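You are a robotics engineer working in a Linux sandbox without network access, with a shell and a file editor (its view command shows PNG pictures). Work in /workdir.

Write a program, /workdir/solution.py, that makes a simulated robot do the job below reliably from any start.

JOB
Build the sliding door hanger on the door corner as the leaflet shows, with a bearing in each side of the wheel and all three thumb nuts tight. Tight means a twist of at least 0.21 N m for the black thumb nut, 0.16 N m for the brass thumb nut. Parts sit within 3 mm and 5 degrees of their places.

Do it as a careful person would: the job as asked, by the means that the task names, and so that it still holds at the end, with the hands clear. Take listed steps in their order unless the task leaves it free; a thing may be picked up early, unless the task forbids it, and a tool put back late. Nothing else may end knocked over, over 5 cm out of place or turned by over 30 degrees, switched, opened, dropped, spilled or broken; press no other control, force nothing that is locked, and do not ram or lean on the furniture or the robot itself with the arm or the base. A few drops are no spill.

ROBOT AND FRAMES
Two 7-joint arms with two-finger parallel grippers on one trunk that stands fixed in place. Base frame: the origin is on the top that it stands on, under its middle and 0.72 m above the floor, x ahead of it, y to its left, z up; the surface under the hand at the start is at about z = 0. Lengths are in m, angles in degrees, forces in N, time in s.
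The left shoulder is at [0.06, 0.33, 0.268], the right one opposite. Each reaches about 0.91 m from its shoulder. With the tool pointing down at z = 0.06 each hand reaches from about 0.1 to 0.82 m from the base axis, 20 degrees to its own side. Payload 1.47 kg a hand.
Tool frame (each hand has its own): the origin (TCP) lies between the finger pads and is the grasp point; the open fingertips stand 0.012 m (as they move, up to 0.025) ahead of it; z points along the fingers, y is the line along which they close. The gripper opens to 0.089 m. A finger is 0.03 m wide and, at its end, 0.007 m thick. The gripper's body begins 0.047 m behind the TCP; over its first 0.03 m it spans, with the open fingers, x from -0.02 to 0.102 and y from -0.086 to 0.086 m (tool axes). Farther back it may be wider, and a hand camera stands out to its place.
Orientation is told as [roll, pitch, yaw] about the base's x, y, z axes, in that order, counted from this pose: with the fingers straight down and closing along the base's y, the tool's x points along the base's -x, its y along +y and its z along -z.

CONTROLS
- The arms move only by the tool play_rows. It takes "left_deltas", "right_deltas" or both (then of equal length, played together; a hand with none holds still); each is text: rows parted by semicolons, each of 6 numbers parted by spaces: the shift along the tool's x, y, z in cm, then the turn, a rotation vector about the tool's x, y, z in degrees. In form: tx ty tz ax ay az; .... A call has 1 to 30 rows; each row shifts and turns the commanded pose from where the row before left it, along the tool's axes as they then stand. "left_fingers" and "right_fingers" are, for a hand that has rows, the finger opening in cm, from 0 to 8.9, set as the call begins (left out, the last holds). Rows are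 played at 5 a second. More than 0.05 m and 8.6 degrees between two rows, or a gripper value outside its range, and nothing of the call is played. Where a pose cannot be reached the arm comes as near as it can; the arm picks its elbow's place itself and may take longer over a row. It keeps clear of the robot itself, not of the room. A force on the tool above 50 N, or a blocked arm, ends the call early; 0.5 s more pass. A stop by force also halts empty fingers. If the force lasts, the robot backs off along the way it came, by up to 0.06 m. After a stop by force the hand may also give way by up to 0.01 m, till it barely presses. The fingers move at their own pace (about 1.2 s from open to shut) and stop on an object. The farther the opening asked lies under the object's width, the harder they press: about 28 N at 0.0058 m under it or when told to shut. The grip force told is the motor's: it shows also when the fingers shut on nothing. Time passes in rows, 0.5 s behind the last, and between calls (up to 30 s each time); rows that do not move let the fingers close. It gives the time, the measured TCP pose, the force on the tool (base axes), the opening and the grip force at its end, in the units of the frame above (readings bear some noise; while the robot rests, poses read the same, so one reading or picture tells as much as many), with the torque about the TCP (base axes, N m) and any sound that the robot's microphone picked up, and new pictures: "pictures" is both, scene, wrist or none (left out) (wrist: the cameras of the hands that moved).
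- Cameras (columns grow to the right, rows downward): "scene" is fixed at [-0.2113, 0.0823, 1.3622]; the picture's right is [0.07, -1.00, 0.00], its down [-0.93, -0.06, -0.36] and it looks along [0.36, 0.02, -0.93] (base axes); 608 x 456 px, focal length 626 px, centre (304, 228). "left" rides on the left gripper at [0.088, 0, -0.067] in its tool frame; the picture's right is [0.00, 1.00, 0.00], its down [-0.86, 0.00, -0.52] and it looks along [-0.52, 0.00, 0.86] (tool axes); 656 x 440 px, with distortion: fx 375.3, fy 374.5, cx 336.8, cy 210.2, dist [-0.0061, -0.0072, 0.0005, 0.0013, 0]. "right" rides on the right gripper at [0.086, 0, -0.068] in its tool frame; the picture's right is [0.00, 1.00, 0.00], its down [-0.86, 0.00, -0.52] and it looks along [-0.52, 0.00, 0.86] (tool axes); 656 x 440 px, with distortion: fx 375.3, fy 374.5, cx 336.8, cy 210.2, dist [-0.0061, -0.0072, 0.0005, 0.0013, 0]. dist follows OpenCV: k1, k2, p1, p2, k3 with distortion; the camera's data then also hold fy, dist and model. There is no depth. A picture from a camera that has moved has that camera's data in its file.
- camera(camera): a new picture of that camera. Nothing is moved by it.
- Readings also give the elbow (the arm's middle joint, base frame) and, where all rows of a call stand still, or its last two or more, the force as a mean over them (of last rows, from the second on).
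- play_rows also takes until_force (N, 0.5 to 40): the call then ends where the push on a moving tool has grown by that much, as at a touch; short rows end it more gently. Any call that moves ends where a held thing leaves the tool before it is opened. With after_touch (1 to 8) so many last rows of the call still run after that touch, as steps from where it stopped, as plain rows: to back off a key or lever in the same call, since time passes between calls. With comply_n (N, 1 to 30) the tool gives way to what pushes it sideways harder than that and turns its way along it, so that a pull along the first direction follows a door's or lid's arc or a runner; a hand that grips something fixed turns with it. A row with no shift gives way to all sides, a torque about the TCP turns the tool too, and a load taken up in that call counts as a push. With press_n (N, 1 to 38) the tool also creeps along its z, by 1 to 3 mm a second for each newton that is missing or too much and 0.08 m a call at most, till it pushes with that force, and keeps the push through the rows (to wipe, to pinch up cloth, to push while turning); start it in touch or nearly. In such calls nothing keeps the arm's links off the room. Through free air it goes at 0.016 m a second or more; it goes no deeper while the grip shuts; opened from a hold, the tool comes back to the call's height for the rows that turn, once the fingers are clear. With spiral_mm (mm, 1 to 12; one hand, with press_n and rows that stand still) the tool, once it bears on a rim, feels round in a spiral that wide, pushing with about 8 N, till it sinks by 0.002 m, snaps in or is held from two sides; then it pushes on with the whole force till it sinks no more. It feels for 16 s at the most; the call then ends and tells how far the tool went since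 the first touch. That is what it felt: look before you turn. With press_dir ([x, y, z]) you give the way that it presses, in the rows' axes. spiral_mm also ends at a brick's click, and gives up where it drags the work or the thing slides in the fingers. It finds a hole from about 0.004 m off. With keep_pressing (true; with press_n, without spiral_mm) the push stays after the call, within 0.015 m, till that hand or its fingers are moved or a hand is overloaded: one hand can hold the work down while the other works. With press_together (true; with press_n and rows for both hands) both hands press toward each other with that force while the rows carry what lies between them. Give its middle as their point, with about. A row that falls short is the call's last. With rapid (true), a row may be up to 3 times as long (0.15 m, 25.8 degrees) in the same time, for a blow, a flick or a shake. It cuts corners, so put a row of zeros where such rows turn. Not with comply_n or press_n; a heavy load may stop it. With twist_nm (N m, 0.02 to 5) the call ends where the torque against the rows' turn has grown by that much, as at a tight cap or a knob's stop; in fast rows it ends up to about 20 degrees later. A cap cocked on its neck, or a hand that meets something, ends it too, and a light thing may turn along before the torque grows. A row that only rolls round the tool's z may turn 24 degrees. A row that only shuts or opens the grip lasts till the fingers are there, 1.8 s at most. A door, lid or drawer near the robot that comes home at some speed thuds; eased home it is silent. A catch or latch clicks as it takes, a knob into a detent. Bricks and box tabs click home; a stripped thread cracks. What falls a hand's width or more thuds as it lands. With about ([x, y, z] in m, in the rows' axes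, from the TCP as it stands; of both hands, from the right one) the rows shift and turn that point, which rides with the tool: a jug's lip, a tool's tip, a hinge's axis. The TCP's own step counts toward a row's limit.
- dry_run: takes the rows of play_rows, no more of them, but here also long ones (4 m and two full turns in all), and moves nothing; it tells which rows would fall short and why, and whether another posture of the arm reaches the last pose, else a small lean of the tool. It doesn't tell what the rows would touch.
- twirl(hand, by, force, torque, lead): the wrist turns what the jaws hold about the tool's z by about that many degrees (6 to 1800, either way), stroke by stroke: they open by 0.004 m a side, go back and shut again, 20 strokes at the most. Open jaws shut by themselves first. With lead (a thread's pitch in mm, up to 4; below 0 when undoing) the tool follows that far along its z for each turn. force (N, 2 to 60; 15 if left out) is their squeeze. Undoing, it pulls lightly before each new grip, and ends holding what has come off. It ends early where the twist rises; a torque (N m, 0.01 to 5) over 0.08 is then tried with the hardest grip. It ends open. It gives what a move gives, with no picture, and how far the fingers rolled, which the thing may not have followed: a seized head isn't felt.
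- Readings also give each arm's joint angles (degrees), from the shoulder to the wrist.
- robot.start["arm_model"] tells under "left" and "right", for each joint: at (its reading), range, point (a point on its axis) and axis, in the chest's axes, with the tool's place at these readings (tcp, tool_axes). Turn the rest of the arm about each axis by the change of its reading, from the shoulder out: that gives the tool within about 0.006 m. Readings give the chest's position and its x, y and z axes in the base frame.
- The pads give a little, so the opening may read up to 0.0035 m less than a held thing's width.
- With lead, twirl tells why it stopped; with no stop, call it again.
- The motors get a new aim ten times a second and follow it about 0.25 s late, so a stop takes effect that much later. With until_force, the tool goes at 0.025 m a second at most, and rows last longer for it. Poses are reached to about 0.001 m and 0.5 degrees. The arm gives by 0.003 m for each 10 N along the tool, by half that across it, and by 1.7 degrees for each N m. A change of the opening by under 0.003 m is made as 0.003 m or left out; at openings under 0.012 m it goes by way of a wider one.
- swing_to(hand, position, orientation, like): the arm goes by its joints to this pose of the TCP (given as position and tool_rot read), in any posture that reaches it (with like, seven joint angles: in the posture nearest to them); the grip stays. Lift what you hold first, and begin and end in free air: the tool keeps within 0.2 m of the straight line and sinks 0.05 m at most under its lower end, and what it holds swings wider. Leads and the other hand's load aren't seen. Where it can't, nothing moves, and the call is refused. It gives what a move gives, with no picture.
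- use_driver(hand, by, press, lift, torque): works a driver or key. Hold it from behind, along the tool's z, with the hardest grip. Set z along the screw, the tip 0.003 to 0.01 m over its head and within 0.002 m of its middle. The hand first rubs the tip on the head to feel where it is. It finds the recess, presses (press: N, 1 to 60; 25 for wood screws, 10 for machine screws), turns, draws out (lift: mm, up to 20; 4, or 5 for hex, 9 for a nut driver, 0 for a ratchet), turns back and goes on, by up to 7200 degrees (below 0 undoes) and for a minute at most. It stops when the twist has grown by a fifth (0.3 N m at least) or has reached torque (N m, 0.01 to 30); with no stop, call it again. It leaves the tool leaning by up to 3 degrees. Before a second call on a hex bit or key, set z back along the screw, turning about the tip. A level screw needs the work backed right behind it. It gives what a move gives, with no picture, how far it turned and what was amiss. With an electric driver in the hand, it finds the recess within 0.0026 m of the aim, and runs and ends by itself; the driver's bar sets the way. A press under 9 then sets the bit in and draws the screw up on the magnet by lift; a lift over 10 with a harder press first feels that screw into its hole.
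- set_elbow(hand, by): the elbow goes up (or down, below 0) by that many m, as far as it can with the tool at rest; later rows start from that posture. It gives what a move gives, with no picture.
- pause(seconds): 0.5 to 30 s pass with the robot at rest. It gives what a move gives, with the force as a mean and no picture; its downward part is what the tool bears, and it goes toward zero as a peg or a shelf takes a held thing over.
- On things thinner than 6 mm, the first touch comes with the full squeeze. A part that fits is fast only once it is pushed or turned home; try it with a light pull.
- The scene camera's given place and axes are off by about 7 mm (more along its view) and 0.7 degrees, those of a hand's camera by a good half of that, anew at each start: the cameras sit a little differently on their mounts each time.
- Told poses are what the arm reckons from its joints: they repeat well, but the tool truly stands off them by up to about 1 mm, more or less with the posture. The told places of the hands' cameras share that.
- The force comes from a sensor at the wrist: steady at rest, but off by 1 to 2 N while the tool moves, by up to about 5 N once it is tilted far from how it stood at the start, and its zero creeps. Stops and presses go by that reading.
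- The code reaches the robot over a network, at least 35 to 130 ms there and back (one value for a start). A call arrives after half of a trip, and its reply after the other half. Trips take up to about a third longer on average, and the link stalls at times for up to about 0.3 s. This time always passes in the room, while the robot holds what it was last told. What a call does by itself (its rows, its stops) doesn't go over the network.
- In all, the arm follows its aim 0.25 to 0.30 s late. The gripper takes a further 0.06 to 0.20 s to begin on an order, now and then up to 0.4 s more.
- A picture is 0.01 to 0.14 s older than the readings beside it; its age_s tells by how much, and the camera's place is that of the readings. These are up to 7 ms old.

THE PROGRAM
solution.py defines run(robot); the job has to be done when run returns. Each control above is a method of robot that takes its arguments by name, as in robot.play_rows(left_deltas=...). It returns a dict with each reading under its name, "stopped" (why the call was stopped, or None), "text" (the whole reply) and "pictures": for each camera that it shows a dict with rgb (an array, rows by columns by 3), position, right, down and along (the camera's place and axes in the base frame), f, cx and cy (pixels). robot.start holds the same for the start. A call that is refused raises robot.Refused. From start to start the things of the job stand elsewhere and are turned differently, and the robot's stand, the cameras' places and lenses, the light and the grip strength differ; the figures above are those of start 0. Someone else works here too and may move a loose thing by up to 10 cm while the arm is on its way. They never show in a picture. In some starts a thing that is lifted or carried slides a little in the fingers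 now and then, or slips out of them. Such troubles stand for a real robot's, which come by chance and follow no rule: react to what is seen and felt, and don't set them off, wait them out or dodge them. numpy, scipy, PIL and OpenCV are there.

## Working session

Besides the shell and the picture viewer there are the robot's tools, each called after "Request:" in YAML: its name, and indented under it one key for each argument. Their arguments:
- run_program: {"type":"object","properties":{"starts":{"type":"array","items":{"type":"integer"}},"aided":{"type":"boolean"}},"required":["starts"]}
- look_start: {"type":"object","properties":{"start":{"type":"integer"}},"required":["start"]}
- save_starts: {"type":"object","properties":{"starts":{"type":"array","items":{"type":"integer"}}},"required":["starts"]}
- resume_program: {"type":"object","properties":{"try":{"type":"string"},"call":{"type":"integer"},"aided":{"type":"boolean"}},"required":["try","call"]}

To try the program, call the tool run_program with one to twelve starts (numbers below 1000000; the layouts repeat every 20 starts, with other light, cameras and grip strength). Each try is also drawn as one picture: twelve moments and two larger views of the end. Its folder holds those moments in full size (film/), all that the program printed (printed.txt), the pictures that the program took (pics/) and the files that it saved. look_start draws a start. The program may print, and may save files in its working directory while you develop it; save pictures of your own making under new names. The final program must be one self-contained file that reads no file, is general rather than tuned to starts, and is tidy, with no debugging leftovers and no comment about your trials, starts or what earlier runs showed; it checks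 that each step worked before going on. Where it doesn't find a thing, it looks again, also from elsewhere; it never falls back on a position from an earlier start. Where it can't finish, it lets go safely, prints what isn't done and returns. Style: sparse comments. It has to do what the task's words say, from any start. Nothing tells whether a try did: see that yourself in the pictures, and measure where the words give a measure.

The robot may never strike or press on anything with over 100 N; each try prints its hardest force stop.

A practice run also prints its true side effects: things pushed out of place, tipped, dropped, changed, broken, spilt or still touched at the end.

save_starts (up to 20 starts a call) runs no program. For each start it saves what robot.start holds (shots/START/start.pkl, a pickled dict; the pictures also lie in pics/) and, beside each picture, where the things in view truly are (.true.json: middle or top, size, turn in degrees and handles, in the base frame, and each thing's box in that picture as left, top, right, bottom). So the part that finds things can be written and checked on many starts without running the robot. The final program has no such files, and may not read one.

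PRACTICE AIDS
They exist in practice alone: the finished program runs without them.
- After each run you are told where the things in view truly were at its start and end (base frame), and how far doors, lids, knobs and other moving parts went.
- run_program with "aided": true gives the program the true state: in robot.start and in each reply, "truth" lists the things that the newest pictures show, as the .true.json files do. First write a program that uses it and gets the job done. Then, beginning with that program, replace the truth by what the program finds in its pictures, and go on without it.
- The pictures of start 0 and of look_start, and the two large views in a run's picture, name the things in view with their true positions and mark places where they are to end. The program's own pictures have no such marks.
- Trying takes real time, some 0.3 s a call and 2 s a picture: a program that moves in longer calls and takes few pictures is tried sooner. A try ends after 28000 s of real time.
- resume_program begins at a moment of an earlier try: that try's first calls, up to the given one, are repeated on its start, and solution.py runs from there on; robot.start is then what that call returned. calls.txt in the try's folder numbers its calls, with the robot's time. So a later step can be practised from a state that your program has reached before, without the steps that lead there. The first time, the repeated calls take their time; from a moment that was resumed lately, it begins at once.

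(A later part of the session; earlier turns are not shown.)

```bash
cd /workdir && wc -l src/*.py dev/*.py && cat src/50_job.py
```

```text
   78 src/00_head.py
  104 src/10_shapes.py
  240 src/20_view.py
  223 src/30_find.py
  178 src/40_arm.py
   78 src/45_plan.py
  470 src/50_job.py
   95 dev/base0.py
    9 dev/build.py
   51 dev/devlog.py
   60 dev/geo.py
   71 dev/ld.py
  114 dev/survey_collect.py
   27 dev/vis0.py
 1798 total
# ---- The job


@dataclass(eq=False)
class Step:
    """One part's place on the fixture: heights are those of its underside."""
    kind: Kind
    along: float
    seat: float
    bite: float  # how far above the underside the fingertips hold it
    ledge: float = 0.0  # where the fingertips come to rest
    torque: float = 0.0
    pitch_mm: float = 0.0

    @property
    def entry(self):
        return BOARD_TOP if self.kind is BOLT else POST_TOP + 0.001 * (self.along < POSTS[1])

    def pose(self, fixture, underside, yaw=0.0):
        return fixture @ level(0, self.along, underside + self.kind.height / 2, yaw)


STEPS = (Step(BOLT, 0.0, POCKET_FLOOR, 0.030),
         Step(BEARING, 0.0, 0.0195, 0.002),
         Step(WHEEL, 0.0, 0.0205, 0.004),
         Step(BEARING, 0.0, 0.035, 0.004, ledge=0.0425),
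         Step(SPACER, 0.0, 0.043, 0.002),
         Step(STRAP, 0.0975, DOOR_TOP, 0.001),
         Step(BRASS_WASHER, 0.0, 0.058, -0.0025, ledge=0.058),
         *(Step(BLACK_WASHER, y, 0.058, -0.0025, ledge=0.058) for y in POSTS[1:]),
         *(Step(BLACK_NUT, y, 0.061, 0.004, torque=0.30, pitch_mm=1.25) for y in POSTS[1:]),
         Step(BRASS_NUT, 0.0, 0.061, 0.004, torque=0.25, pitch_mm=1.5))

# Stations to look from: x, y toward the arm's own side, and the wrist turns taken there.
ROUND = (45, 135, 225, 315)
SURVEY = ((0.32, 0.42, ROUND), (0.34, 0.11, ROUND[::-1]), (0.47, 0.08, (180,)), (0.23, 0.13, (150, 230)))
WIDE_SURVEY = tuple((x, y, (60, 180, 300)) for x, y in ((0.22, 0.58), (0.48, 0.52), (0.50, 0.28), (0.28, 0.28),
                                                        (0.46, 0.04), (0.22, 0.04)))
LOOKOUT, LOW_TRAVEL, TRIES = 0.30, 0.105, 6


class Unfinished(Exception):
    """The job cannot go on."""


class Job:
    def __init__(self, robot):
        readings = dict(robot.start)
        self.arms = [Arm(robot, side, readings) for side in SHOULDER]
        self.arm = self.fixture = self.leaflet = self.wood = self.held = self.last_place = None
        self.loose, self.done = [], []

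    def terrain(self, without=None):
        built = [Part(step.kind, step.pose(self.fixture, step.seat), 1.0) for step in self.done]
        return Terrain(self.fixture, self.leaflet, self.wood, built + [p for p in self.loose if p is not without])

    def body(self, opening):
        """The points of the hand, and of what it holds, that must stay clear of things."""
        points = hand_points(opening, opening)
        return points if self.held is None else np.vstack([points, self.held.pose(self.held.kind.edges[:, :3])])

    def route(self, target, opening):
        """The lowest way across that clears everything."""
        arm, terrain, body = self.arm, self.terrain(), self.body(opening)
        for height in np.arange(LOW_TRAVEL, LOOKOUT + 0.03, 0.02):
            start, end = (pose.shifted(UP * max(0, height - pose.at[2])) for pose in (arm.pose, target))
            across = arm.arc(start, end)
            swept = [pose for a, b in zip([start] + across, across) for pose in arm.line(a, b, 0.012)]
            if terrain.headroom(np.vstack([pose(body) for pose in swept]), 0.008) > 0.012:
                break
        return arm.line(arm.pose, start) + across + arm.line(end, target, 0.02)

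    def travel(self, target, opening=None):
        self.arm.follow(self.route(target, opening or self.arm.opening), opening)

    def engage(self, arm):
        """Park the other arm, so that this one has the table to itself."""
        if self.arm not in (arm, None):
            if self.fixture is None:
                self.arm.follow(self.arm.arc(self.arm.pose, self.arm.parking))
            else:
                self.travel(self.arm.parking)
            self.arm.swing(self.arm.parking)
        self.arm = arm

    # -- Looking

    def look_round(self, at, wrists):
        arm, views = self.arm, []
        first = hand_pose(at, wrists[0] + bearing_of(np.array(at) - SHOULDER[arm.side]))
        if self.wood is None:
            arm.rise(min(at[2], LOOKOUT))
            arm.follow(arm.arc(arm.pose, first))
        else:
            self.travel(first, 0.089)
        for wrist in wrists:
            if views:
                arm.roll_to(wrist)
            views.append(arm.look())
        return views

    def tour(self, stations):
        views = []
        for arm in sorted(self.arms, key=lambda arm: arm is not self.arm):
            self.engage(arm)
            for x, y, wrists in stations:
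                views += self.look_round((x, arm.sign * y, LOOKOUT), wrists)
        return views

    def survey(self):
        """Find the fixture, the leaflet and the parts, and calibrate both cameras on the fixture."""
        for arm in self.arms[::-1]:
            arm.swing(arm.from_polar(0.29, arm.sign * 23, 0.32, 0, 0, 90))
        views = self.tour(SURVEY)
        for arm in self.arms:
            arm.learn_mount()
            learn_cast([view for view in views if view.eye is arm.eye])
        if not self.calibrate(views, find_fixture(views)):
            views += self.tour(WIDE_SURVEY)
            if not self.calibrate(views, find_fixture(views)):
                raise Unfinished("the door corner was not found")
        self.leaflet = find_leaflet(views, self.fixture)[0]
        self.take_stock(views)
        for arm in sorted(self.arms, key=lambda arm: arm is not self.arm):
            self.engage(arm)
            views += self.look_round(self.fixture([0, 0.07, 0.16]), (300, 220, 140, 60))
        self.calibrate(views, self.fixture)
        DEV.survey(self, views)  #D

    def calibrate(self, views, guess):
        fits = []
        for arm in self.arms:
            own = [view for view in views if view.eye is arm.eye]
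            fits.append(calibrate(own, guess))
            if support(own, FIXTURE_EDGES, fits[-1])[0] < 0.45:
                return False
        for arm, pose in zip(self.arms, fits):
            arm.fixture = pose
        self.fixture = level(*(fits[0].at + fits[1].at) / 2, (fits[0].yaw + fits[1].yaw) / 2)
        return True

    def is_loose(self, part):
        """False for what is already on the fixture, and for the fixture's own screws and studs."""
        spot = self.fixture.inverse()(part.pose.at)
        if any(np.hypot(*(spot[:2] - fixed)) < 0.008 for fixed in SCREWS):
            return False
        taken = {step.along for step in self.done} | set(POSTS[1:])
        return all(np.hypot(spot[0], spot[1] - y) > 0.01 for y in taken)

    def take_stock(self, views, near=None, tipped_kind=None):
        """Bring the list of loose parts up to date, near one place or all over the table."""
        for view in views:
            view.mask_fingers(0.003)
            view.mask(leaflet_corners(self.leaflet))
        table = Map() if near is None else Map(near[0] - 0.24, near[0] + 0.24, near[1] - 0.24, near[1] + 0.24)
        found = list(filter(self.is_loose, find_parts(views, table, self.fixture, tipped_kind)))
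        older = [Part(part.kind, part.pose, 0.9 * part.score) for part in self.loose
                 if near is not None and not any(new.covers(part.pose.at, 0.004) for new in found)]
        self.loose = found + older
        table = Map()
        spots = np.dstack([table.xy, np.zeros(table.xy.shape[:2])])
        if near is None:
            self.wood = table.blend(views, "wood", TRAY_TOP) > 0.6
        self.wood &= ~within(self.fixture.inverse()(spots), BOARD, 0.03)
        for part in found:
            self.wood &= ~(part.covers(spots, 0.012) & (part.floor < 0.005))
        DEV.stock(self, found)  #D

    def look_near(self, place):
        arm = min(self.arms, key=lambda arm: np.linalg.norm(place - SHOULDER[arm.side]) - 0.2 * (arm is self.arm))
        self.engage(arm)
        reach, azimuth = arm.polar(hand_pose(place, 0))[:2]
        azimuth = np.clip(azimuth, -70, 70)
        return self.look_round(arm.from_polar(np.clip(reach, 0.22, 0.56), azimuth, 0.25, 0, 0, 180).at, (80, 180, 280))

    def locate(self, kind):
        """The likeliest loose part of this kind; the search widens until there is one."""
        def best(least):
            parts = [part for part in self.loose if part.kind is kind and part.score > least]
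            return max(parts, key=lambda part: part.score, default=None)
        place, self.last_place = self.last_place, None
        if place is not None:
            views = self.look_near(place)
            self.take_stock(views, place)
            if not best(0.48):
                self.take_stock(views, place, kind)
        for stations in (SURVEY, WIDE_SURVEY):
            if not best(DOUBTFUL):
                self.take_stock(self.tour(stations), tipped_kind=kind)
        if not best(DOUBTFUL):
            raise Unfinished(f"no {kind.name} was found")
        return best(DOUBTFUL)

    def confirm(self, part):
        """Check from close by that the part is there, and where exactly."""
        view = self.arm.look()
        seen = sight(view, part)
        DEV.fit("confirm", view, seen, part)  #D
        if seen.score < 0.42:
            self.loose.remove(part)
            self.last_place = part.pose.at
            raise Setback("it is not where it was seen")
        part.pose = seen.pose

    # -- Picking up and setting down

    def choose_grasp(self, part, bite):
        """The arm, yaw, lean and opening that leave the most room; upright grasps go first."""
        terrain, width, options = self.terrain(part), 2 * part.kind.radius, []
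        for yaw, lean in grasp_turns(part):
            pose = grasp_pose(part, yaw, lean, bite)
            arms = [arm for arm in self.arms if arm.may_reach(pose)]
            line_of_sight = np.linspace(pose([0.087, 0, -0.1]), part.pose.at + UP * 0.004, 12)[:-1]
            hidden = arms and terrain.headroom(line_of_sight, 0.004) < 0
            for slack in (0.014, 0.007) if arms else ():
                leeway = min(0.008, terrain.leeway(pose(hand_points(width + slack, width))))
                cost = 0.06 / max(leeway, 1e-4) + 10 * (slack < 0.01) + 30 * hidden + (70 + abs(lean)) * bool(lean)
                if part.pose.tilt >= 8:
                    cost += 2 * abs(pose.inverse().axes[0] @ part.pose.axes[:, 2]) * 60 - 70 * bool(lean)
                options += [(cost + self.strain(arm, pose), arm, yaw, lean, width + slack) for arm in arms if leeway]
        options.sort(key=lambda option: option[0])
        tried = []
        for _, arm, yaw, lean, opening in options:
            if (arm, yaw, lean) not in tried and len(tried) < 60:
                tried.append((arm, yaw, lean))
                self.engage(arm)
                pose = grasp_pose(part, yaw, lean, bite)
                above = pose @ level(0, 0, -0.09)
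                if arm.reaches(self.route(above, opening) + arm.line(above, pose)):
                    DEV.log("grasp", part.kind.name, part.pose.at, arm.side, yaw, lean, opening, "cost", _, len(tried))  #D
                    return yaw, lean, opening
        self.loose.remove(part)
        raise Setback("no hand can get at it")

    def strain(self, arm, pose):
        reach, *_, wrist = arm.polar(pose)
        return 12 * ((wrist - 180) / 150) ** 2 + 100 * max(0, reach - 0.5) + 4 * (arm is not self.arm)

    def pick(self, part, bite):
        kind = part.kind
        if abs(part.floor - PEG_SEAT) > 0.003:
            bite = max(bite, 0.0003)
        yaw, lean, opening = self.choose_grasp(part, bite)
        arm, first_yaw, top = self.arm, part.pose.yaw, 2 * (part.pose.at[2] - part.floor) - bite

        def aim(back):
            follow = wrap(part.pose.yaw - first_yaw) if kind is STRAP else 0.0
            return grasp_pose(part, yaw + follow, lean, bite) @ level(0, 0, -back)
        self.travel(aim(0.09), opening)
        self.confirm(part)
        arm.move(aim(top + 0.025))
        self.confirm(part)
        arm.move(aim(top + 0.006), 0.004)
        self.last_place = part.pose.at
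        self.loose.remove(part)
        on_floor = abs(bite) < 0.0005
        if arm.feel(arm.steer(aim(-0.003 * on_floor), [0, 0, 0.022]), 4, 0.001 if on_floor else 0.0015):
            if arm.pose.at[2] > aim(0).at[2] + 0.003:
                raise Setback("the fingers met something on their way down")
            arm.move(arm.pose.shifted(UP * (0.0006 if on_floor else 0.0015)))
        arm.set_fingers(2 * kind.radius - 0.008)
        if not arm.holds(kind):
            raise Setback("the fingers did not close on it")
        grip = arm.pose.inverse() @ part.pose
        self.held = Part(kind, Pose(grip.at * [1, 0, 1], grip.axes), part.score)
        if kind is not BOLT and part.pose.tilt < 8:
            quarter = 90 * round(grip.yaw / 90) if kind is STRAP else 0
            self.held.pose.axes = hand_pose((0, 0, 0), 0, lean).axes.T @ turn("z", -quarter)
        arm.follow(arm.line(arm.pose, arm.pose.shifted(UP * 0.012), 0.004) + arm.line(aim(0.012), aim(0.06), 0.015))
        self.check_grip()

    def check_grip(self):
        """Measure how the part now sits between the fingers."""
        arm, kind = self.arm, self.held.kind
        if not arm.holds(kind):
            raise Setback("it slipped from the fingers")
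        view = arm.look()
        view.fixture = None
        seen = in_hand(view, self.held)
        DEV.fit("held", view, Part(kind, view.tool @ seen.pose, seen.score), Part(kind, view.tool @ self.held.pose, 0))  #D
        self.held = seen

    @property
    def underside(self):
        return (self.arm.pose @ self.held.pose).at[2] - self.held.kind.height / 2

    @property
    def held_slant(self):
        return self.held.pose.tilt

    def release(self):
        arm = self.arm
        arm.set_fingers(arm.opening + 0.010)
        self.held = None
        arm.follow(arm.line(arm.pose, arm.pose @ level(0, 0, -0.075), 0.015))

    def set_down(self):
        """Stand the held part upright on a free spot, from where it can be taken squarely."""
        arm, kind, terrain = self.arm, self.held.kind, self.terrain()
        grip = self.held.pose.inverse()
        hand = hand_points(2 * kind.radius + 0.01, 2 * kind.radius) + [0, 0, -0.002]
        options = []
        for spot in terrain.free_spots(0.05)[:150]:
            for yaw in range(0, 360, 20):
                wanted = level(*spot[:2], kind.height / 2, yaw)
                pose = wanted @ grip
                upright = hand_pose(wanted.at + UP * 0.02, arm.polar(pose)[1] + 180)
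                if arm.may_reach(pose) and arm.may_reach(upright) and arm.polar(upright)[0] > 0.26:
                    options.append((self.strain(arm, pose) + 30 * np.linalg.norm(pose.at - arm.pose.at), wanted))
        options.sort(key=lambda option: option[0])
        for _, wanted in options:
            pose = wanted @ grip
            above = pose.shifted(UP * 0.012)
            if (terrain.leeway(above(hand)) >= 0.016 and terrain.leeway(above(self.body(arm.opening))) >= 0.016
                    and arm.reaches(self.route(above, arm.opening) + [pose])):
                break
        else:
            raise Unfinished(f"there is no free spot for the {kind.name}")
        self.travel(above)
        arm.feel(pose.shifted(UP * -0.008), 3)
        place = (arm.pose @ self.held.pose).at
        self.loose.append(Part(kind, Pose(np.r_[place[:2], kind.height / 2], wanted.axes), 1.0))
        self.last_place = None
        self.release()

    # -- Building

    def mounting_yaw(self, step):
        """The part's turn at its place that suits the hand best."""
        arm, terrain, options = self.arm, self.terrain(), []
        for yaw in range(0, 360, {BOLT: 60, STRAP: 360}.get(step.kind, 15)):
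            pose = step.pose(arm.fixture, step.entry, yaw) @ self.held.pose.inverse()
            if arm.may_reach(pose) and terrain.leeway(pose(hand_points(arm.opening + 0.01, arm.opening)[-200:])):
                options.append((abs(wrap(pose.yaw - arm.fixture.yaw - 180)) / 15 + self.strain(arm, pose), yaw))
        if not options:
            raise Setback("the hand cannot bring it to its place this way round")
        return min(options)[1]

    def mount(self, step):
        """Bring the held part onto its post, or into its pocket, and down to its seat."""
        arm, yaw = self.arm, self.mounting_yaw(step)

        def aim(underside, fine=True):
            target = step.pose(arm.fixture, underside, yaw) @ self.held.pose.inverse()
            return arm.steer(target, self.held.pose([0, 0, -step.kind.height / 2])) if fine else target
        self.travel(aim(step.entry + 0.015, fine=False))
        free_force, inside = arm.read("force"), step.entry - 0.003
        for _ in range(3):
            self.check_grip()
            if self.held_slant > 10:
                raise Setback("it has turned in the fingers")
            arm.move(aim(step.entry + 0.004), 0.001)
            DEV.log("above", step.kind.name, "off", arm.pose.at - aim(step.entry + 0.004).at, wrap(arm.pose.yaw - aim(0, False).yaw))  #D
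            for force in (3, 6):
                if self.underside > inside:
                    arm.feel(aim(step.entry - 0.008), force)
                    DEV.log("entry", step.kind.name, "under", self.underside - step.entry, "off", (arm.pose.at - aim(0).at)[:2])  #D
            if self.underside > inside:
                self.feel_for_hole(8, 3, free_force)
                DEV.log("spiral", step.kind.name, "under", self.underside - step.entry, "off", (arm.pose.at - aim(0).at)[:2])  #D
            if self.underside < inside:
                break
            arm.move(aim(step.entry + 0.015))
        else:
            raise Setback("it does not go in")
        self.last_place = step.pose(arm.fixture, 0).at
        if step.torque:
            self.tighten(step)
        else:
            self.lower(step, aim, free_force)
        self.release()

    def feel_for_hole(self, force, width_mm, free_force):
        stopped = self.arm.play([self.arm.pose] * 2, press_n=force, spiral_mm=width_mm)
        if stopped and "left the tool" in stopped:
            raise Setback(stopped)
        self.arm.ease(free_force)

    def lower(self, step, aim, free_force):
        arm = self.arm
        fingertips = arm.pose.at[2] - tip_length(arm.opening)
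        goal = max(step.seat, step.ledge - (fingertips - self.underside))
        if self.underside > goal + 0.014:
            arm.feel(aim(goal + 0.01), 5, 0.003)
        for force in (4, 7, 10, 14):
            if self.underside > goal + 0.0008:
                arm.feel(aim(goal - 0.001 - 0.0004 * force), force)
            DEV.log("lower", step.kind.name, "short", self.underside - goal, "off", (arm.pose.at - aim(0).at)[:2])  #D
            if force > 4 and self.underside > goal + 0.0018:
                self.feel_for_hole(force + 2, 1.5, free_force)
            if self.underside < goal + 0.0018:
                return arm.ease(free_force)
        raise Setback("it sticks above its seat")

    def tighten(self, step):
        arm = self.arm
        for _ in range(8):
            stopped = arm.command("twirl", hand=arm.side, by=1800, lead=step.pitch_mm, torque=step.torque)
            DEV.log("twirl", step.kind.name, "above seat", self.underside - step.seat, stopped)  #D
            if stopped and "torque" in stopped:
                return
            if stopped:
                raise Setback(stopped)
        raise Setback("it does not get tight")

    def is_seated(self, step):
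        """Look whether the part sits at its place, from a second side if need be."""
        arm = self.arm
        for side in (180, 240, 130):
            if side != 180 or np.linalg.norm(arm.pose.at[:2] - step.pose(arm.fixture, 0).at[:2]) > 0.02:
                self.travel(hand_pose(step.pose(arm.fixture, 0).at * [1, 1, 0] + UP * 0.135, side), 0.06)
            view = arm.look()
            expected = step.pose(arm.fixture, step.seat)
            seen = settle([view], step.kind, expected, [0.0005, 0.0005, 0.002, 0, 0, 0], (5, 3, 2, 1.5))
            DEV.fit("seated", view, seen, Part(step.kind, expected, 0))  #D
            if seen.score > 0.15 and np.linalg.norm(seen.pose.at - expected.at) < 0.003:
                return True
        return False

    def back_off(self):
        """Lift clear after a setback, and put down whatever is still held."""
        arm = self.arm
        if self.held is not None and not arm.holds(self.held.kind):
            self.last_place, self.held = arm.pose.at * [1, 1, 0], None
        if self.held is None and arm.read("finger_force") > 8:
            arm.set_fingers(arm.opening + 0.012)
        arm.rise(0.135)
        if self.held is not None:
            self.set_down()

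    def carry_out(self, step):
        for _ in range(TRIES):
            try:
                self.back_off()
                self.pick(self.locate(step.kind), step.bite)
                if self.held_slant > 6:
                    continue
                self.mount(step)
                if self.is_seated(step):
                    self.last_place = None
                    self.done.append(step)
                    DEV.done(self, step)  #D
                    return
                raise Setback("it is not seen at its place")
            except Setback as setback:
                print(f"{step.kind.name}: {setback}")
                DEV.log("SETBACK", step.kind.name, setback)  #D
        raise Unfinished(f"the {step.kind.name} could not be fitted")

    def withdraw(self):
        """Leave both hands empty and clear of the work."""
        try:
            if self.wood is not None:
                self.back_off()
                self.travel(self.arm.parking, 0.089)
        except (Setback, Unfinished) as trouble:
            print(f"The hand could not be parked: {trouble}")


def run(robot):
    robot = DEV.wrap(robot)  #D
    job = Job(robot)
    try:
        job.survey()
        for step in STEPS:
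            job.carry_out(step)
        print("The hanger is built and its three thumb nuts are tight.")
    except (Setback, Unfinished) as trouble:
        print(f"Stopped: {trouble}. Not fitted: {', '.join(step.kind.name for step in STEPS[len(job.done):])}.")
    job.withdraw()
```

```bash
cd /workdir && cat src/00_head.py src/40_arm.py src/45_plan.py
```

```text
"""Builds the sliding door hanger on the door corner, guided by the two wrist cameras."""
from dataclasses import dataclass

import cv2
import numpy as np
from scipy.spatial.transform import Rotation

UP = np.array([0.0, 0.0, 1.0])
FINGERS_DOWN = np.diag([-1.0, 1.0, -1.0])
SHOULDER = {"right": np.array([0.06, -0.33, 0.268]), "left": np.array([0.06, 0.33, 0.268])}

# The fixture's frame: origin under the hex pocket, x across the board, y toward the door.
BOARD_TOP, DOOR_TOP, POST_TOP, POCKET_FLOOR = 0.018, 0.053, 0.073, 0.013
BOARD = (-0.070, 0.125, -0.065, 0.275)
DOOR = (-0.050, 0.120, 0.075, 0.265)
POSTS = (0.0, 0.115, 0.195)
SCREWS = ((-0.056, -0.051), (0.112, -0.051), (0.111, 0.053), (-0.057, 0.257))
LEAFLET_LEAN, LEAFLET_HALF, LEAFLET_TOP, LEAFLET_DEPTH = 28.0, 0.21, 0.265, 0.195
TRAY_TOP, PEG_SEAT, REST_TOP = 0.012, 0.022, 0.018


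def turn(axis, degrees):
    return Rotation.from_euler(axis, degrees, degrees=True).as_matrix()


def spin(vector):
    return Rotation.from_rotvec(vector).as_matrix()


def wrap(angle, period=360.0):
    return (angle + period / 2) % period - period / 2


def bearing_of(vector):
    return float(np.degrees(np.arctan2(vector[1], vector[0])))


def within(points, bounds, margin=0.0):
    x, y = np.asarray(points)[..., 0], np.asarray(points)[..., 1]
    return (x > bounds[0] - margin) & (x < bounds[1] + margin) & (y > bounds[2] - margin) & (y < bounds[3] + margin)


def tip_length(opening):
    """How far the fingertips stand ahead of the TCP."""
    return float(np.interp(opening, [0, 0.012, 0.026, 0.035, 0.05, 0.07, 0.089],
                           [0.0245, 0.0252, 0.0251, 0.0247, 0.0228, 0.0186, 0.0123]))


@dataclass
class Pose:
    at: np.ndarray
    axes: np.ndarray

    def __call__(self, points):
        return np.asarray(points) @ self.axes.T + self.at

    def __matmul__(self, other):
        return Pose(self(other.at), self.axes @ other.axes)

    def inverse(self):
        return Pose(-self.axes.T @ self.at, self.axes.T)

    def shifted(self, by):
        return Pose(self.at + by, self.axes)

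    @property
    def yaw(self):
        return bearing_of(self.axes[:, 1]) - 90.0

    @property
    def tilt(self):
        return float(np.degrees(np.arccos(min(1.0, abs(self.axes[2, 2])))))


def level(x, y, z, yaw=0.0):
    return Pose(np.array([x, y, z], float), turn("z", yaw))


# ---- The arms


class Setback(Exception):
    """Something went wrong that another try may mend."""


def hand_pose(at, yaw, lean=0.0):
    return Pose(np.array(at, float), turn("yz", (lean, yaw)) @ FINGERS_DOWN)


class Arm:
    def __init__(self, robot, side, readings):
        self.robot, self.side, self.readings = robot, side, readings
        self.sign = 1 if side == "left" else -1
        self.bias = np.zeros(3)
        self.fixture = None
        self.sightings = []
        picture = robot.camera(camera=side)["pictures"][side]
        self.eye = Eye(self.pose.inverse() @ told_place(picture))

    def read(self, name):
        return np.array(self.readings[f"{self.side}_{name}"])

    @property
    def pose(self):
        return Pose(self.read("position") + self.bias, turn("xyz", self.read("tool_rot")) @ FINGERS_DOWN)

    @property
    def opening(self):
        return float(self.read("opening"))

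    def holds(self, kind):
        return self.read("finger_force") > 8 and -0.0045 < self.opening - 2 * kind.radius < 0.0025

    def look(self):
        picture = self.robot.camera(camera=self.side)["pictures"][self.side]
        view = View(picture, self.eye, self.opening, self.fixture)
        DEV.picture(self, view, picture)  #D
        self.sightings.append((self.pose.shifted(-self.bias), view.told))
        return view

    def learn_mount(self):
        """Tell the constant offset of the position reading from the camera's place on the tool."""
        terms = np.vstack([np.c_[tool.axes, np.eye(3)[:, :2]] for tool, _ in self.sightings])
        offsets = np.concatenate([camera.at - tool.at for tool, camera in self.sightings])
        solution = np.linalg.lstsq(terms, offsets, rcond=None)[0]
        axes = Rotation.from_matrix([tool.axes.T @ camera.axes for tool, camera in self.sightings]).mean()
        self.eye.mount, self.bias = Pose(solution[:3], axes.as_matrix()), np.r_[solution[3:], 0]

    def command(self, control, **arguments):
        """Run a control and tell why it stopped early, if it did."""
        try:
            reply = getattr(self.robot, control)(**arguments)
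        except self.robot.Refused as refusal:
            raise Setback(f"{control} was refused: {refusal}") from refusal
        self.readings.update(reply)
        DEV.command(self, control, arguments, reply)  #D
        return reply["stopped"]

    def rows(self, poses):
        steps = [before.inverse() @ after for before, after in zip([self.pose] + poses, poses)]
        rows = [np.r_[100 * step.at, Rotation.from_matrix(step.axes).as_rotvec(degrees=True)] for step in steps]
        return {f"{self.side}_deltas": ";".join(" ".join(f"{value:.4f}" for value in row) for row in rows)}

    def play(self, poses, opening=None, **options):
        if opening is not None:
            options[f"{self.side}_fingers"] = 100 * float(np.clip(opening, 0, 0.089))
        for first in range(0, len(poses), 30):
            stopped = self.command("play_rows", **self.rows(poses[first:first + 30]), **options)
            if stopped:
                return stopped
        return None

    def set_fingers(self, opening):
        return self.play([self.pose] * 2, opening)

    def polar(self, pose):
        """Reach, azimuth and height about the shoulder; roll, lean and the wrist's turn from that azimuth."""
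        offset = pose.at - SHOULDER[self.side]
        roll, lean, yaw = Rotation.from_matrix(pose.axes @ FINGERS_DOWN).as_euler("xyz", degrees=True)
        azimuth = bearing_of(offset)
        return np.array([np.hypot(*offset[:2]), azimuth, pose.at[2], roll, lean, (yaw - azimuth) % 360])

    def from_polar(self, reach, azimuth, z, roll, lean, wrist):
        return Pose(SHOULDER[self.side] * [1, 1, 0] + turn("z", azimuth) @ [reach, 0, z],
                    turn("xyz", (roll, lean, wrist + azimuth)) @ FINGERS_DOWN)

    def arc(self, start, end):
        """Poses that swing round the shoulder and keep the wrist within its range."""
        a, b = self.polar(start), self.polar(end)
        change = b - a
        length = np.linalg.norm([change[0], np.radians(change[1]) * max(a[0], b[0]), change[2]])
        angle = abs(change[1] + change[5]) + np.hypot(change[3], change[4])
        count = int(max(length / 0.04, angle / 7.5)) + 1
        return [self.from_polar(*(a + change * (k + 1) / count)) for k in range(count)]

    @staticmethod
    def line(start, end, step=0.03, angle_step=7.5):
        rotation = Rotation.from_matrix(end.axes @ start.axes.T).as_rotvec()
        shift = end.at - start.at
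        count = int(max(np.linalg.norm(shift) / step, np.degrees(np.linalg.norm(rotation)) / angle_step)) + 1
        return [Pose(start.at + shift * k / count, spin(rotation * k / count) @ start.axes)
                for k in range(1, count + 1)]

    def may_reach(self, pose):
        to_shoulder = SHOULDER[self.side] - pose([0, 0, -0.247])
        sideways = to_shoulder - pose.axes[:, 2] * (to_shoulder @ pose.axes[:, 2])
        distance = np.linalg.norm(to_shoulder - 0.076 * sideways / np.linalg.norm(sideways))
        from_other_arm = np.linalg.norm((pose.at - SHOULDER[self.side] * [1, -1, 1])[:2])
        return 0.145 < distance < 0.63 and 25 < self.polar(pose)[5] < 335 and from_other_arm > 0.235

    def reaches(self, poses):
        """Whether a dry run along these poses keeps up with all of them."""
        stride = len(poses) // 29 + 1
        try:
            reply = self.robot.dry_run(**self.rows(poses[::-stride][::-1]))
        except self.robot.Refused:
            return False
        DEV.log("dry", self.side, poses[-1].at, self.polar(poses[-1])[3:], reply["text"][:110])  #D
        return "would fall short" not in reply["text"]

    def follow(self, poses, opening=None):
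        stopped = self.play(poses + poses[-1:], opening)
        if stopped:
            raise Setback(stopped)
        if np.linalg.norm(self.pose.at - poses[-1].at) > 0.008:
            raise Setback(f"the {self.side} hand fell short of its aim")

    def move(self, target, step=0.03):
        self.follow(self.line(self.pose, target, step))

    def rise(self, height):
        if self.pose.at[2] < height - 0.002:
            self.move(self.pose.shifted(UP * (height - self.pose.at[2])))

    def steer(self, target, point):
        """The target for a fine move: it leaves a small lean alone, since the joints stick, and aims a tool point."""
        axes = self.pose.axes
        if axes[:, 2] @ target.axes[:, 2] < np.cos(np.radians(1.0)):
            return target
        axes = turn("z", self.polar(target)[[1, 5]].sum() - self.polar(self.pose)[[1, 5]].sum()) @ axes
        return Pose(target(point) - axes @ point, axes)

    def feel(self, target, force, step=0.001):
        """Move gently until something pushes back; tells whether it did."""
        stopped = self.play(self.line(self.pose, target, step), until_force=force)
        if stopped and "left the tool" in stopped:
            raise Setback(stopped)
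        return bool(stopped)

    def ease(self, free_force):
        """Give way until the tool bears no more than it did in free air."""
        for _ in range(5):
            load = self.read("force") - free_force
            if np.linalg.norm(load) < 1.8:
                return
            self.play([self.pose.shifted(np.clip(0.0004 * load, -0.003, 0.003))] * 2)

    def roll_to(self, wrist):
        here = self.polar(self.pose)
        turns = np.linspace(here[5], wrist, int(abs(wrist - here[5]) / 22) + 2)[1:]
        self.follow([self.from_polar(*here[:5], turned) for turned in turns])

    def swing(self, target):
        """Go by the joints into the plain elbow-up posture."""
        _, azimuth, _, roll, lean, wrist = self.polar(target)
        stopped = self.command("swing_to", hand=self.side, position=list(target.at),
                               orientation=[roll, lean, wrap(wrist + azimuth)],
                               like=[-self.sign * azimuth, 5, 0, 120, 0, 55, self.sign * (wrist - 180)])
        if stopped:
            raise Setback(stopped)

    @property
    def parking(self):
        return self.from_polar(0.40, self.sign * 35, 0.25, 0, 0, 180)


# ---- Keeping clear of things

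MARGINS = (0.001, 0.002, 0.004, 0.008, 0.016)


def hand_points(opening, width):
    """Points on the underside of the hand, with the space that the fingers sweep as they close to width."""
    def sheet(xs, ys, z):
        return [(x, side * y, z) for x in xs for y in ys for side in (-1, 1)]
    across, tip = np.linspace(-0.015, 0.015, 9), tip_length(width)
    return np.array(sheet(across, np.linspace(width / 2, opening / 2 + 0.007, 5), tip)
                    + sheet(across, [opening / 2 + 0.014], tip - 0.02)
                    + sheet(across, [opening / 2 + 0.024], tip - 0.045)
                    + sheet(np.linspace(-0.022, 0.022, 6), np.linspace(0, 0.086, 11), -0.04)
                    + sheet(np.linspace(0.03, 0.104, 10), np.linspace(0, 0.05, 7), -0.04)
                    + sheet([-0.045, 0.115], np.linspace(0, 0.05, 4), -0.075) + sheet([-0.055, 0.07], [0, 0.05], -0.2))


class Terrain:
    """A height map of all that stands on the table."""

    def __init__(self, fixture, leaflet, wood, parts):
        self.map = Map()
        self.spots = spots = np.dstack([self.map.xy, np.zeros_like(wood)])
        local = fixture.inverse()(spots)
        layers = [TRAY_TOP * wood, BOARD_TOP * within(local, BOARD), DOOR_TOP * within(local, DOOR)]
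        layers += [(POST_TOP + 0.001) * (np.hypot(local[..., 0], local[..., 1] - y) < 0.006) for y in POSTS]
        layers += [(2 * part.pose.at[2] - part.floor) * part.covers(spots, 0.0) for part in parts]
        if leaflet is not None:
            local = leaflet.inverse()(spots)
            slope = np.clip((local[..., 0] + 0.006) / np.tan(np.radians(LEAFLET_LEAN)), 0, LEAFLET_TOP + 0.005)
            layers.append(slope * within(local, (0, LEAFLET_DEPTH, -LEAFLET_HALF, LEAFLET_HALF), 0.006))
        layers += [0.05 * (np.linalg.norm(self.map.xy - at[:2], axis=2) < 0.066)
                   for at in (*SHOULDER.values(), np.zeros(3))]
        self.heights = np.max(layers, axis=0).astype(np.float32)
        self.grown = {}

    def headroom(self, points, margin):
        """How far the points stay above whatever lies within margin of them."""
        if margin not in self.grown:
            size = 2 * int(margin / self.map.cell) + 1
            self.grown[margin] = cv2.dilate(self.heights, cv2.getStructuringElement(cv2.MORPH_ELLIPSE, (size, size)))
        cells = np.round((points[:, :2] - self.map.corner) / self.map.cell).astype(int)
        cells = np.clip(cells, 0, np.array(self.heights.shape) - 1)
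        return np.min(points[:, 2] - self.grown[margin][cells[:, 0], cells[:, 1]])

    def leeway(self, points):
        """The widest margin that the points keep from everything, 0 if they touch something."""
        return max([0.0] + [margin for margin in MARGINS if self.headroom(points, margin) > -0.0001])

    def free_spots(self, clearance):
        """Places on the bare table in front of the robot, the roomiest first."""
        room = cv2.distanceTransform((self.heights == 0).astype(np.uint8), cv2.DIST_L2, 5)[::10, ::10] * self.map.cell
        spots = self.spots[::10, ::10]
        usable = within(spots, (0.17, 0.50, -0.44, 0.44)) & (room > clearance)
        return spots[usable][np.argsort(-room[usable])]


def grasp_pose(part, yaw, lean, bite):
    """The tool's pose with its lowest fingertip corner bite above the part's lowest point."""
    kind, axes = part.kind, hand_pose((0, 0, 0), yaw, lean).axes
    aim = part.pose([0, 0, 0.015 if kind is BOLT and part.pose.tilt < 20 else 0])
    if kind is not BOLT:
        aim = aim - np.clip(-0.03 * axes[2, 0], -0.009, 0.009) * axes[:, 0]
    corner = aim[2] + tip_length(2 * kind.radius) * axes[2, 2] - 0.015 * abs(axes[2, 0])
    return Pose(aim + axes[:, 2] * (part.floor + bite - corner) / axes[2, 2], axes)


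def grasp_turns(part):
    """Pairs of yaw and lean at which the fingers close squarely on the part."""
    if part.kind is STRAP:
        return [(part.pose.yaw + side, 0) for side in (90, 270)]
    if part.pose.tilt < 8:
        return [(yaw, lean) for yaw in range(0, 360, 10) for lean in (0, -8, -15, -20, -25, -30, -34)]
    heading = bearing_of(part.pose.axes[:, 2])
    return [(heading + side, lean) for side in (0, 180) for lean in range(-30, 61, 5)]
```

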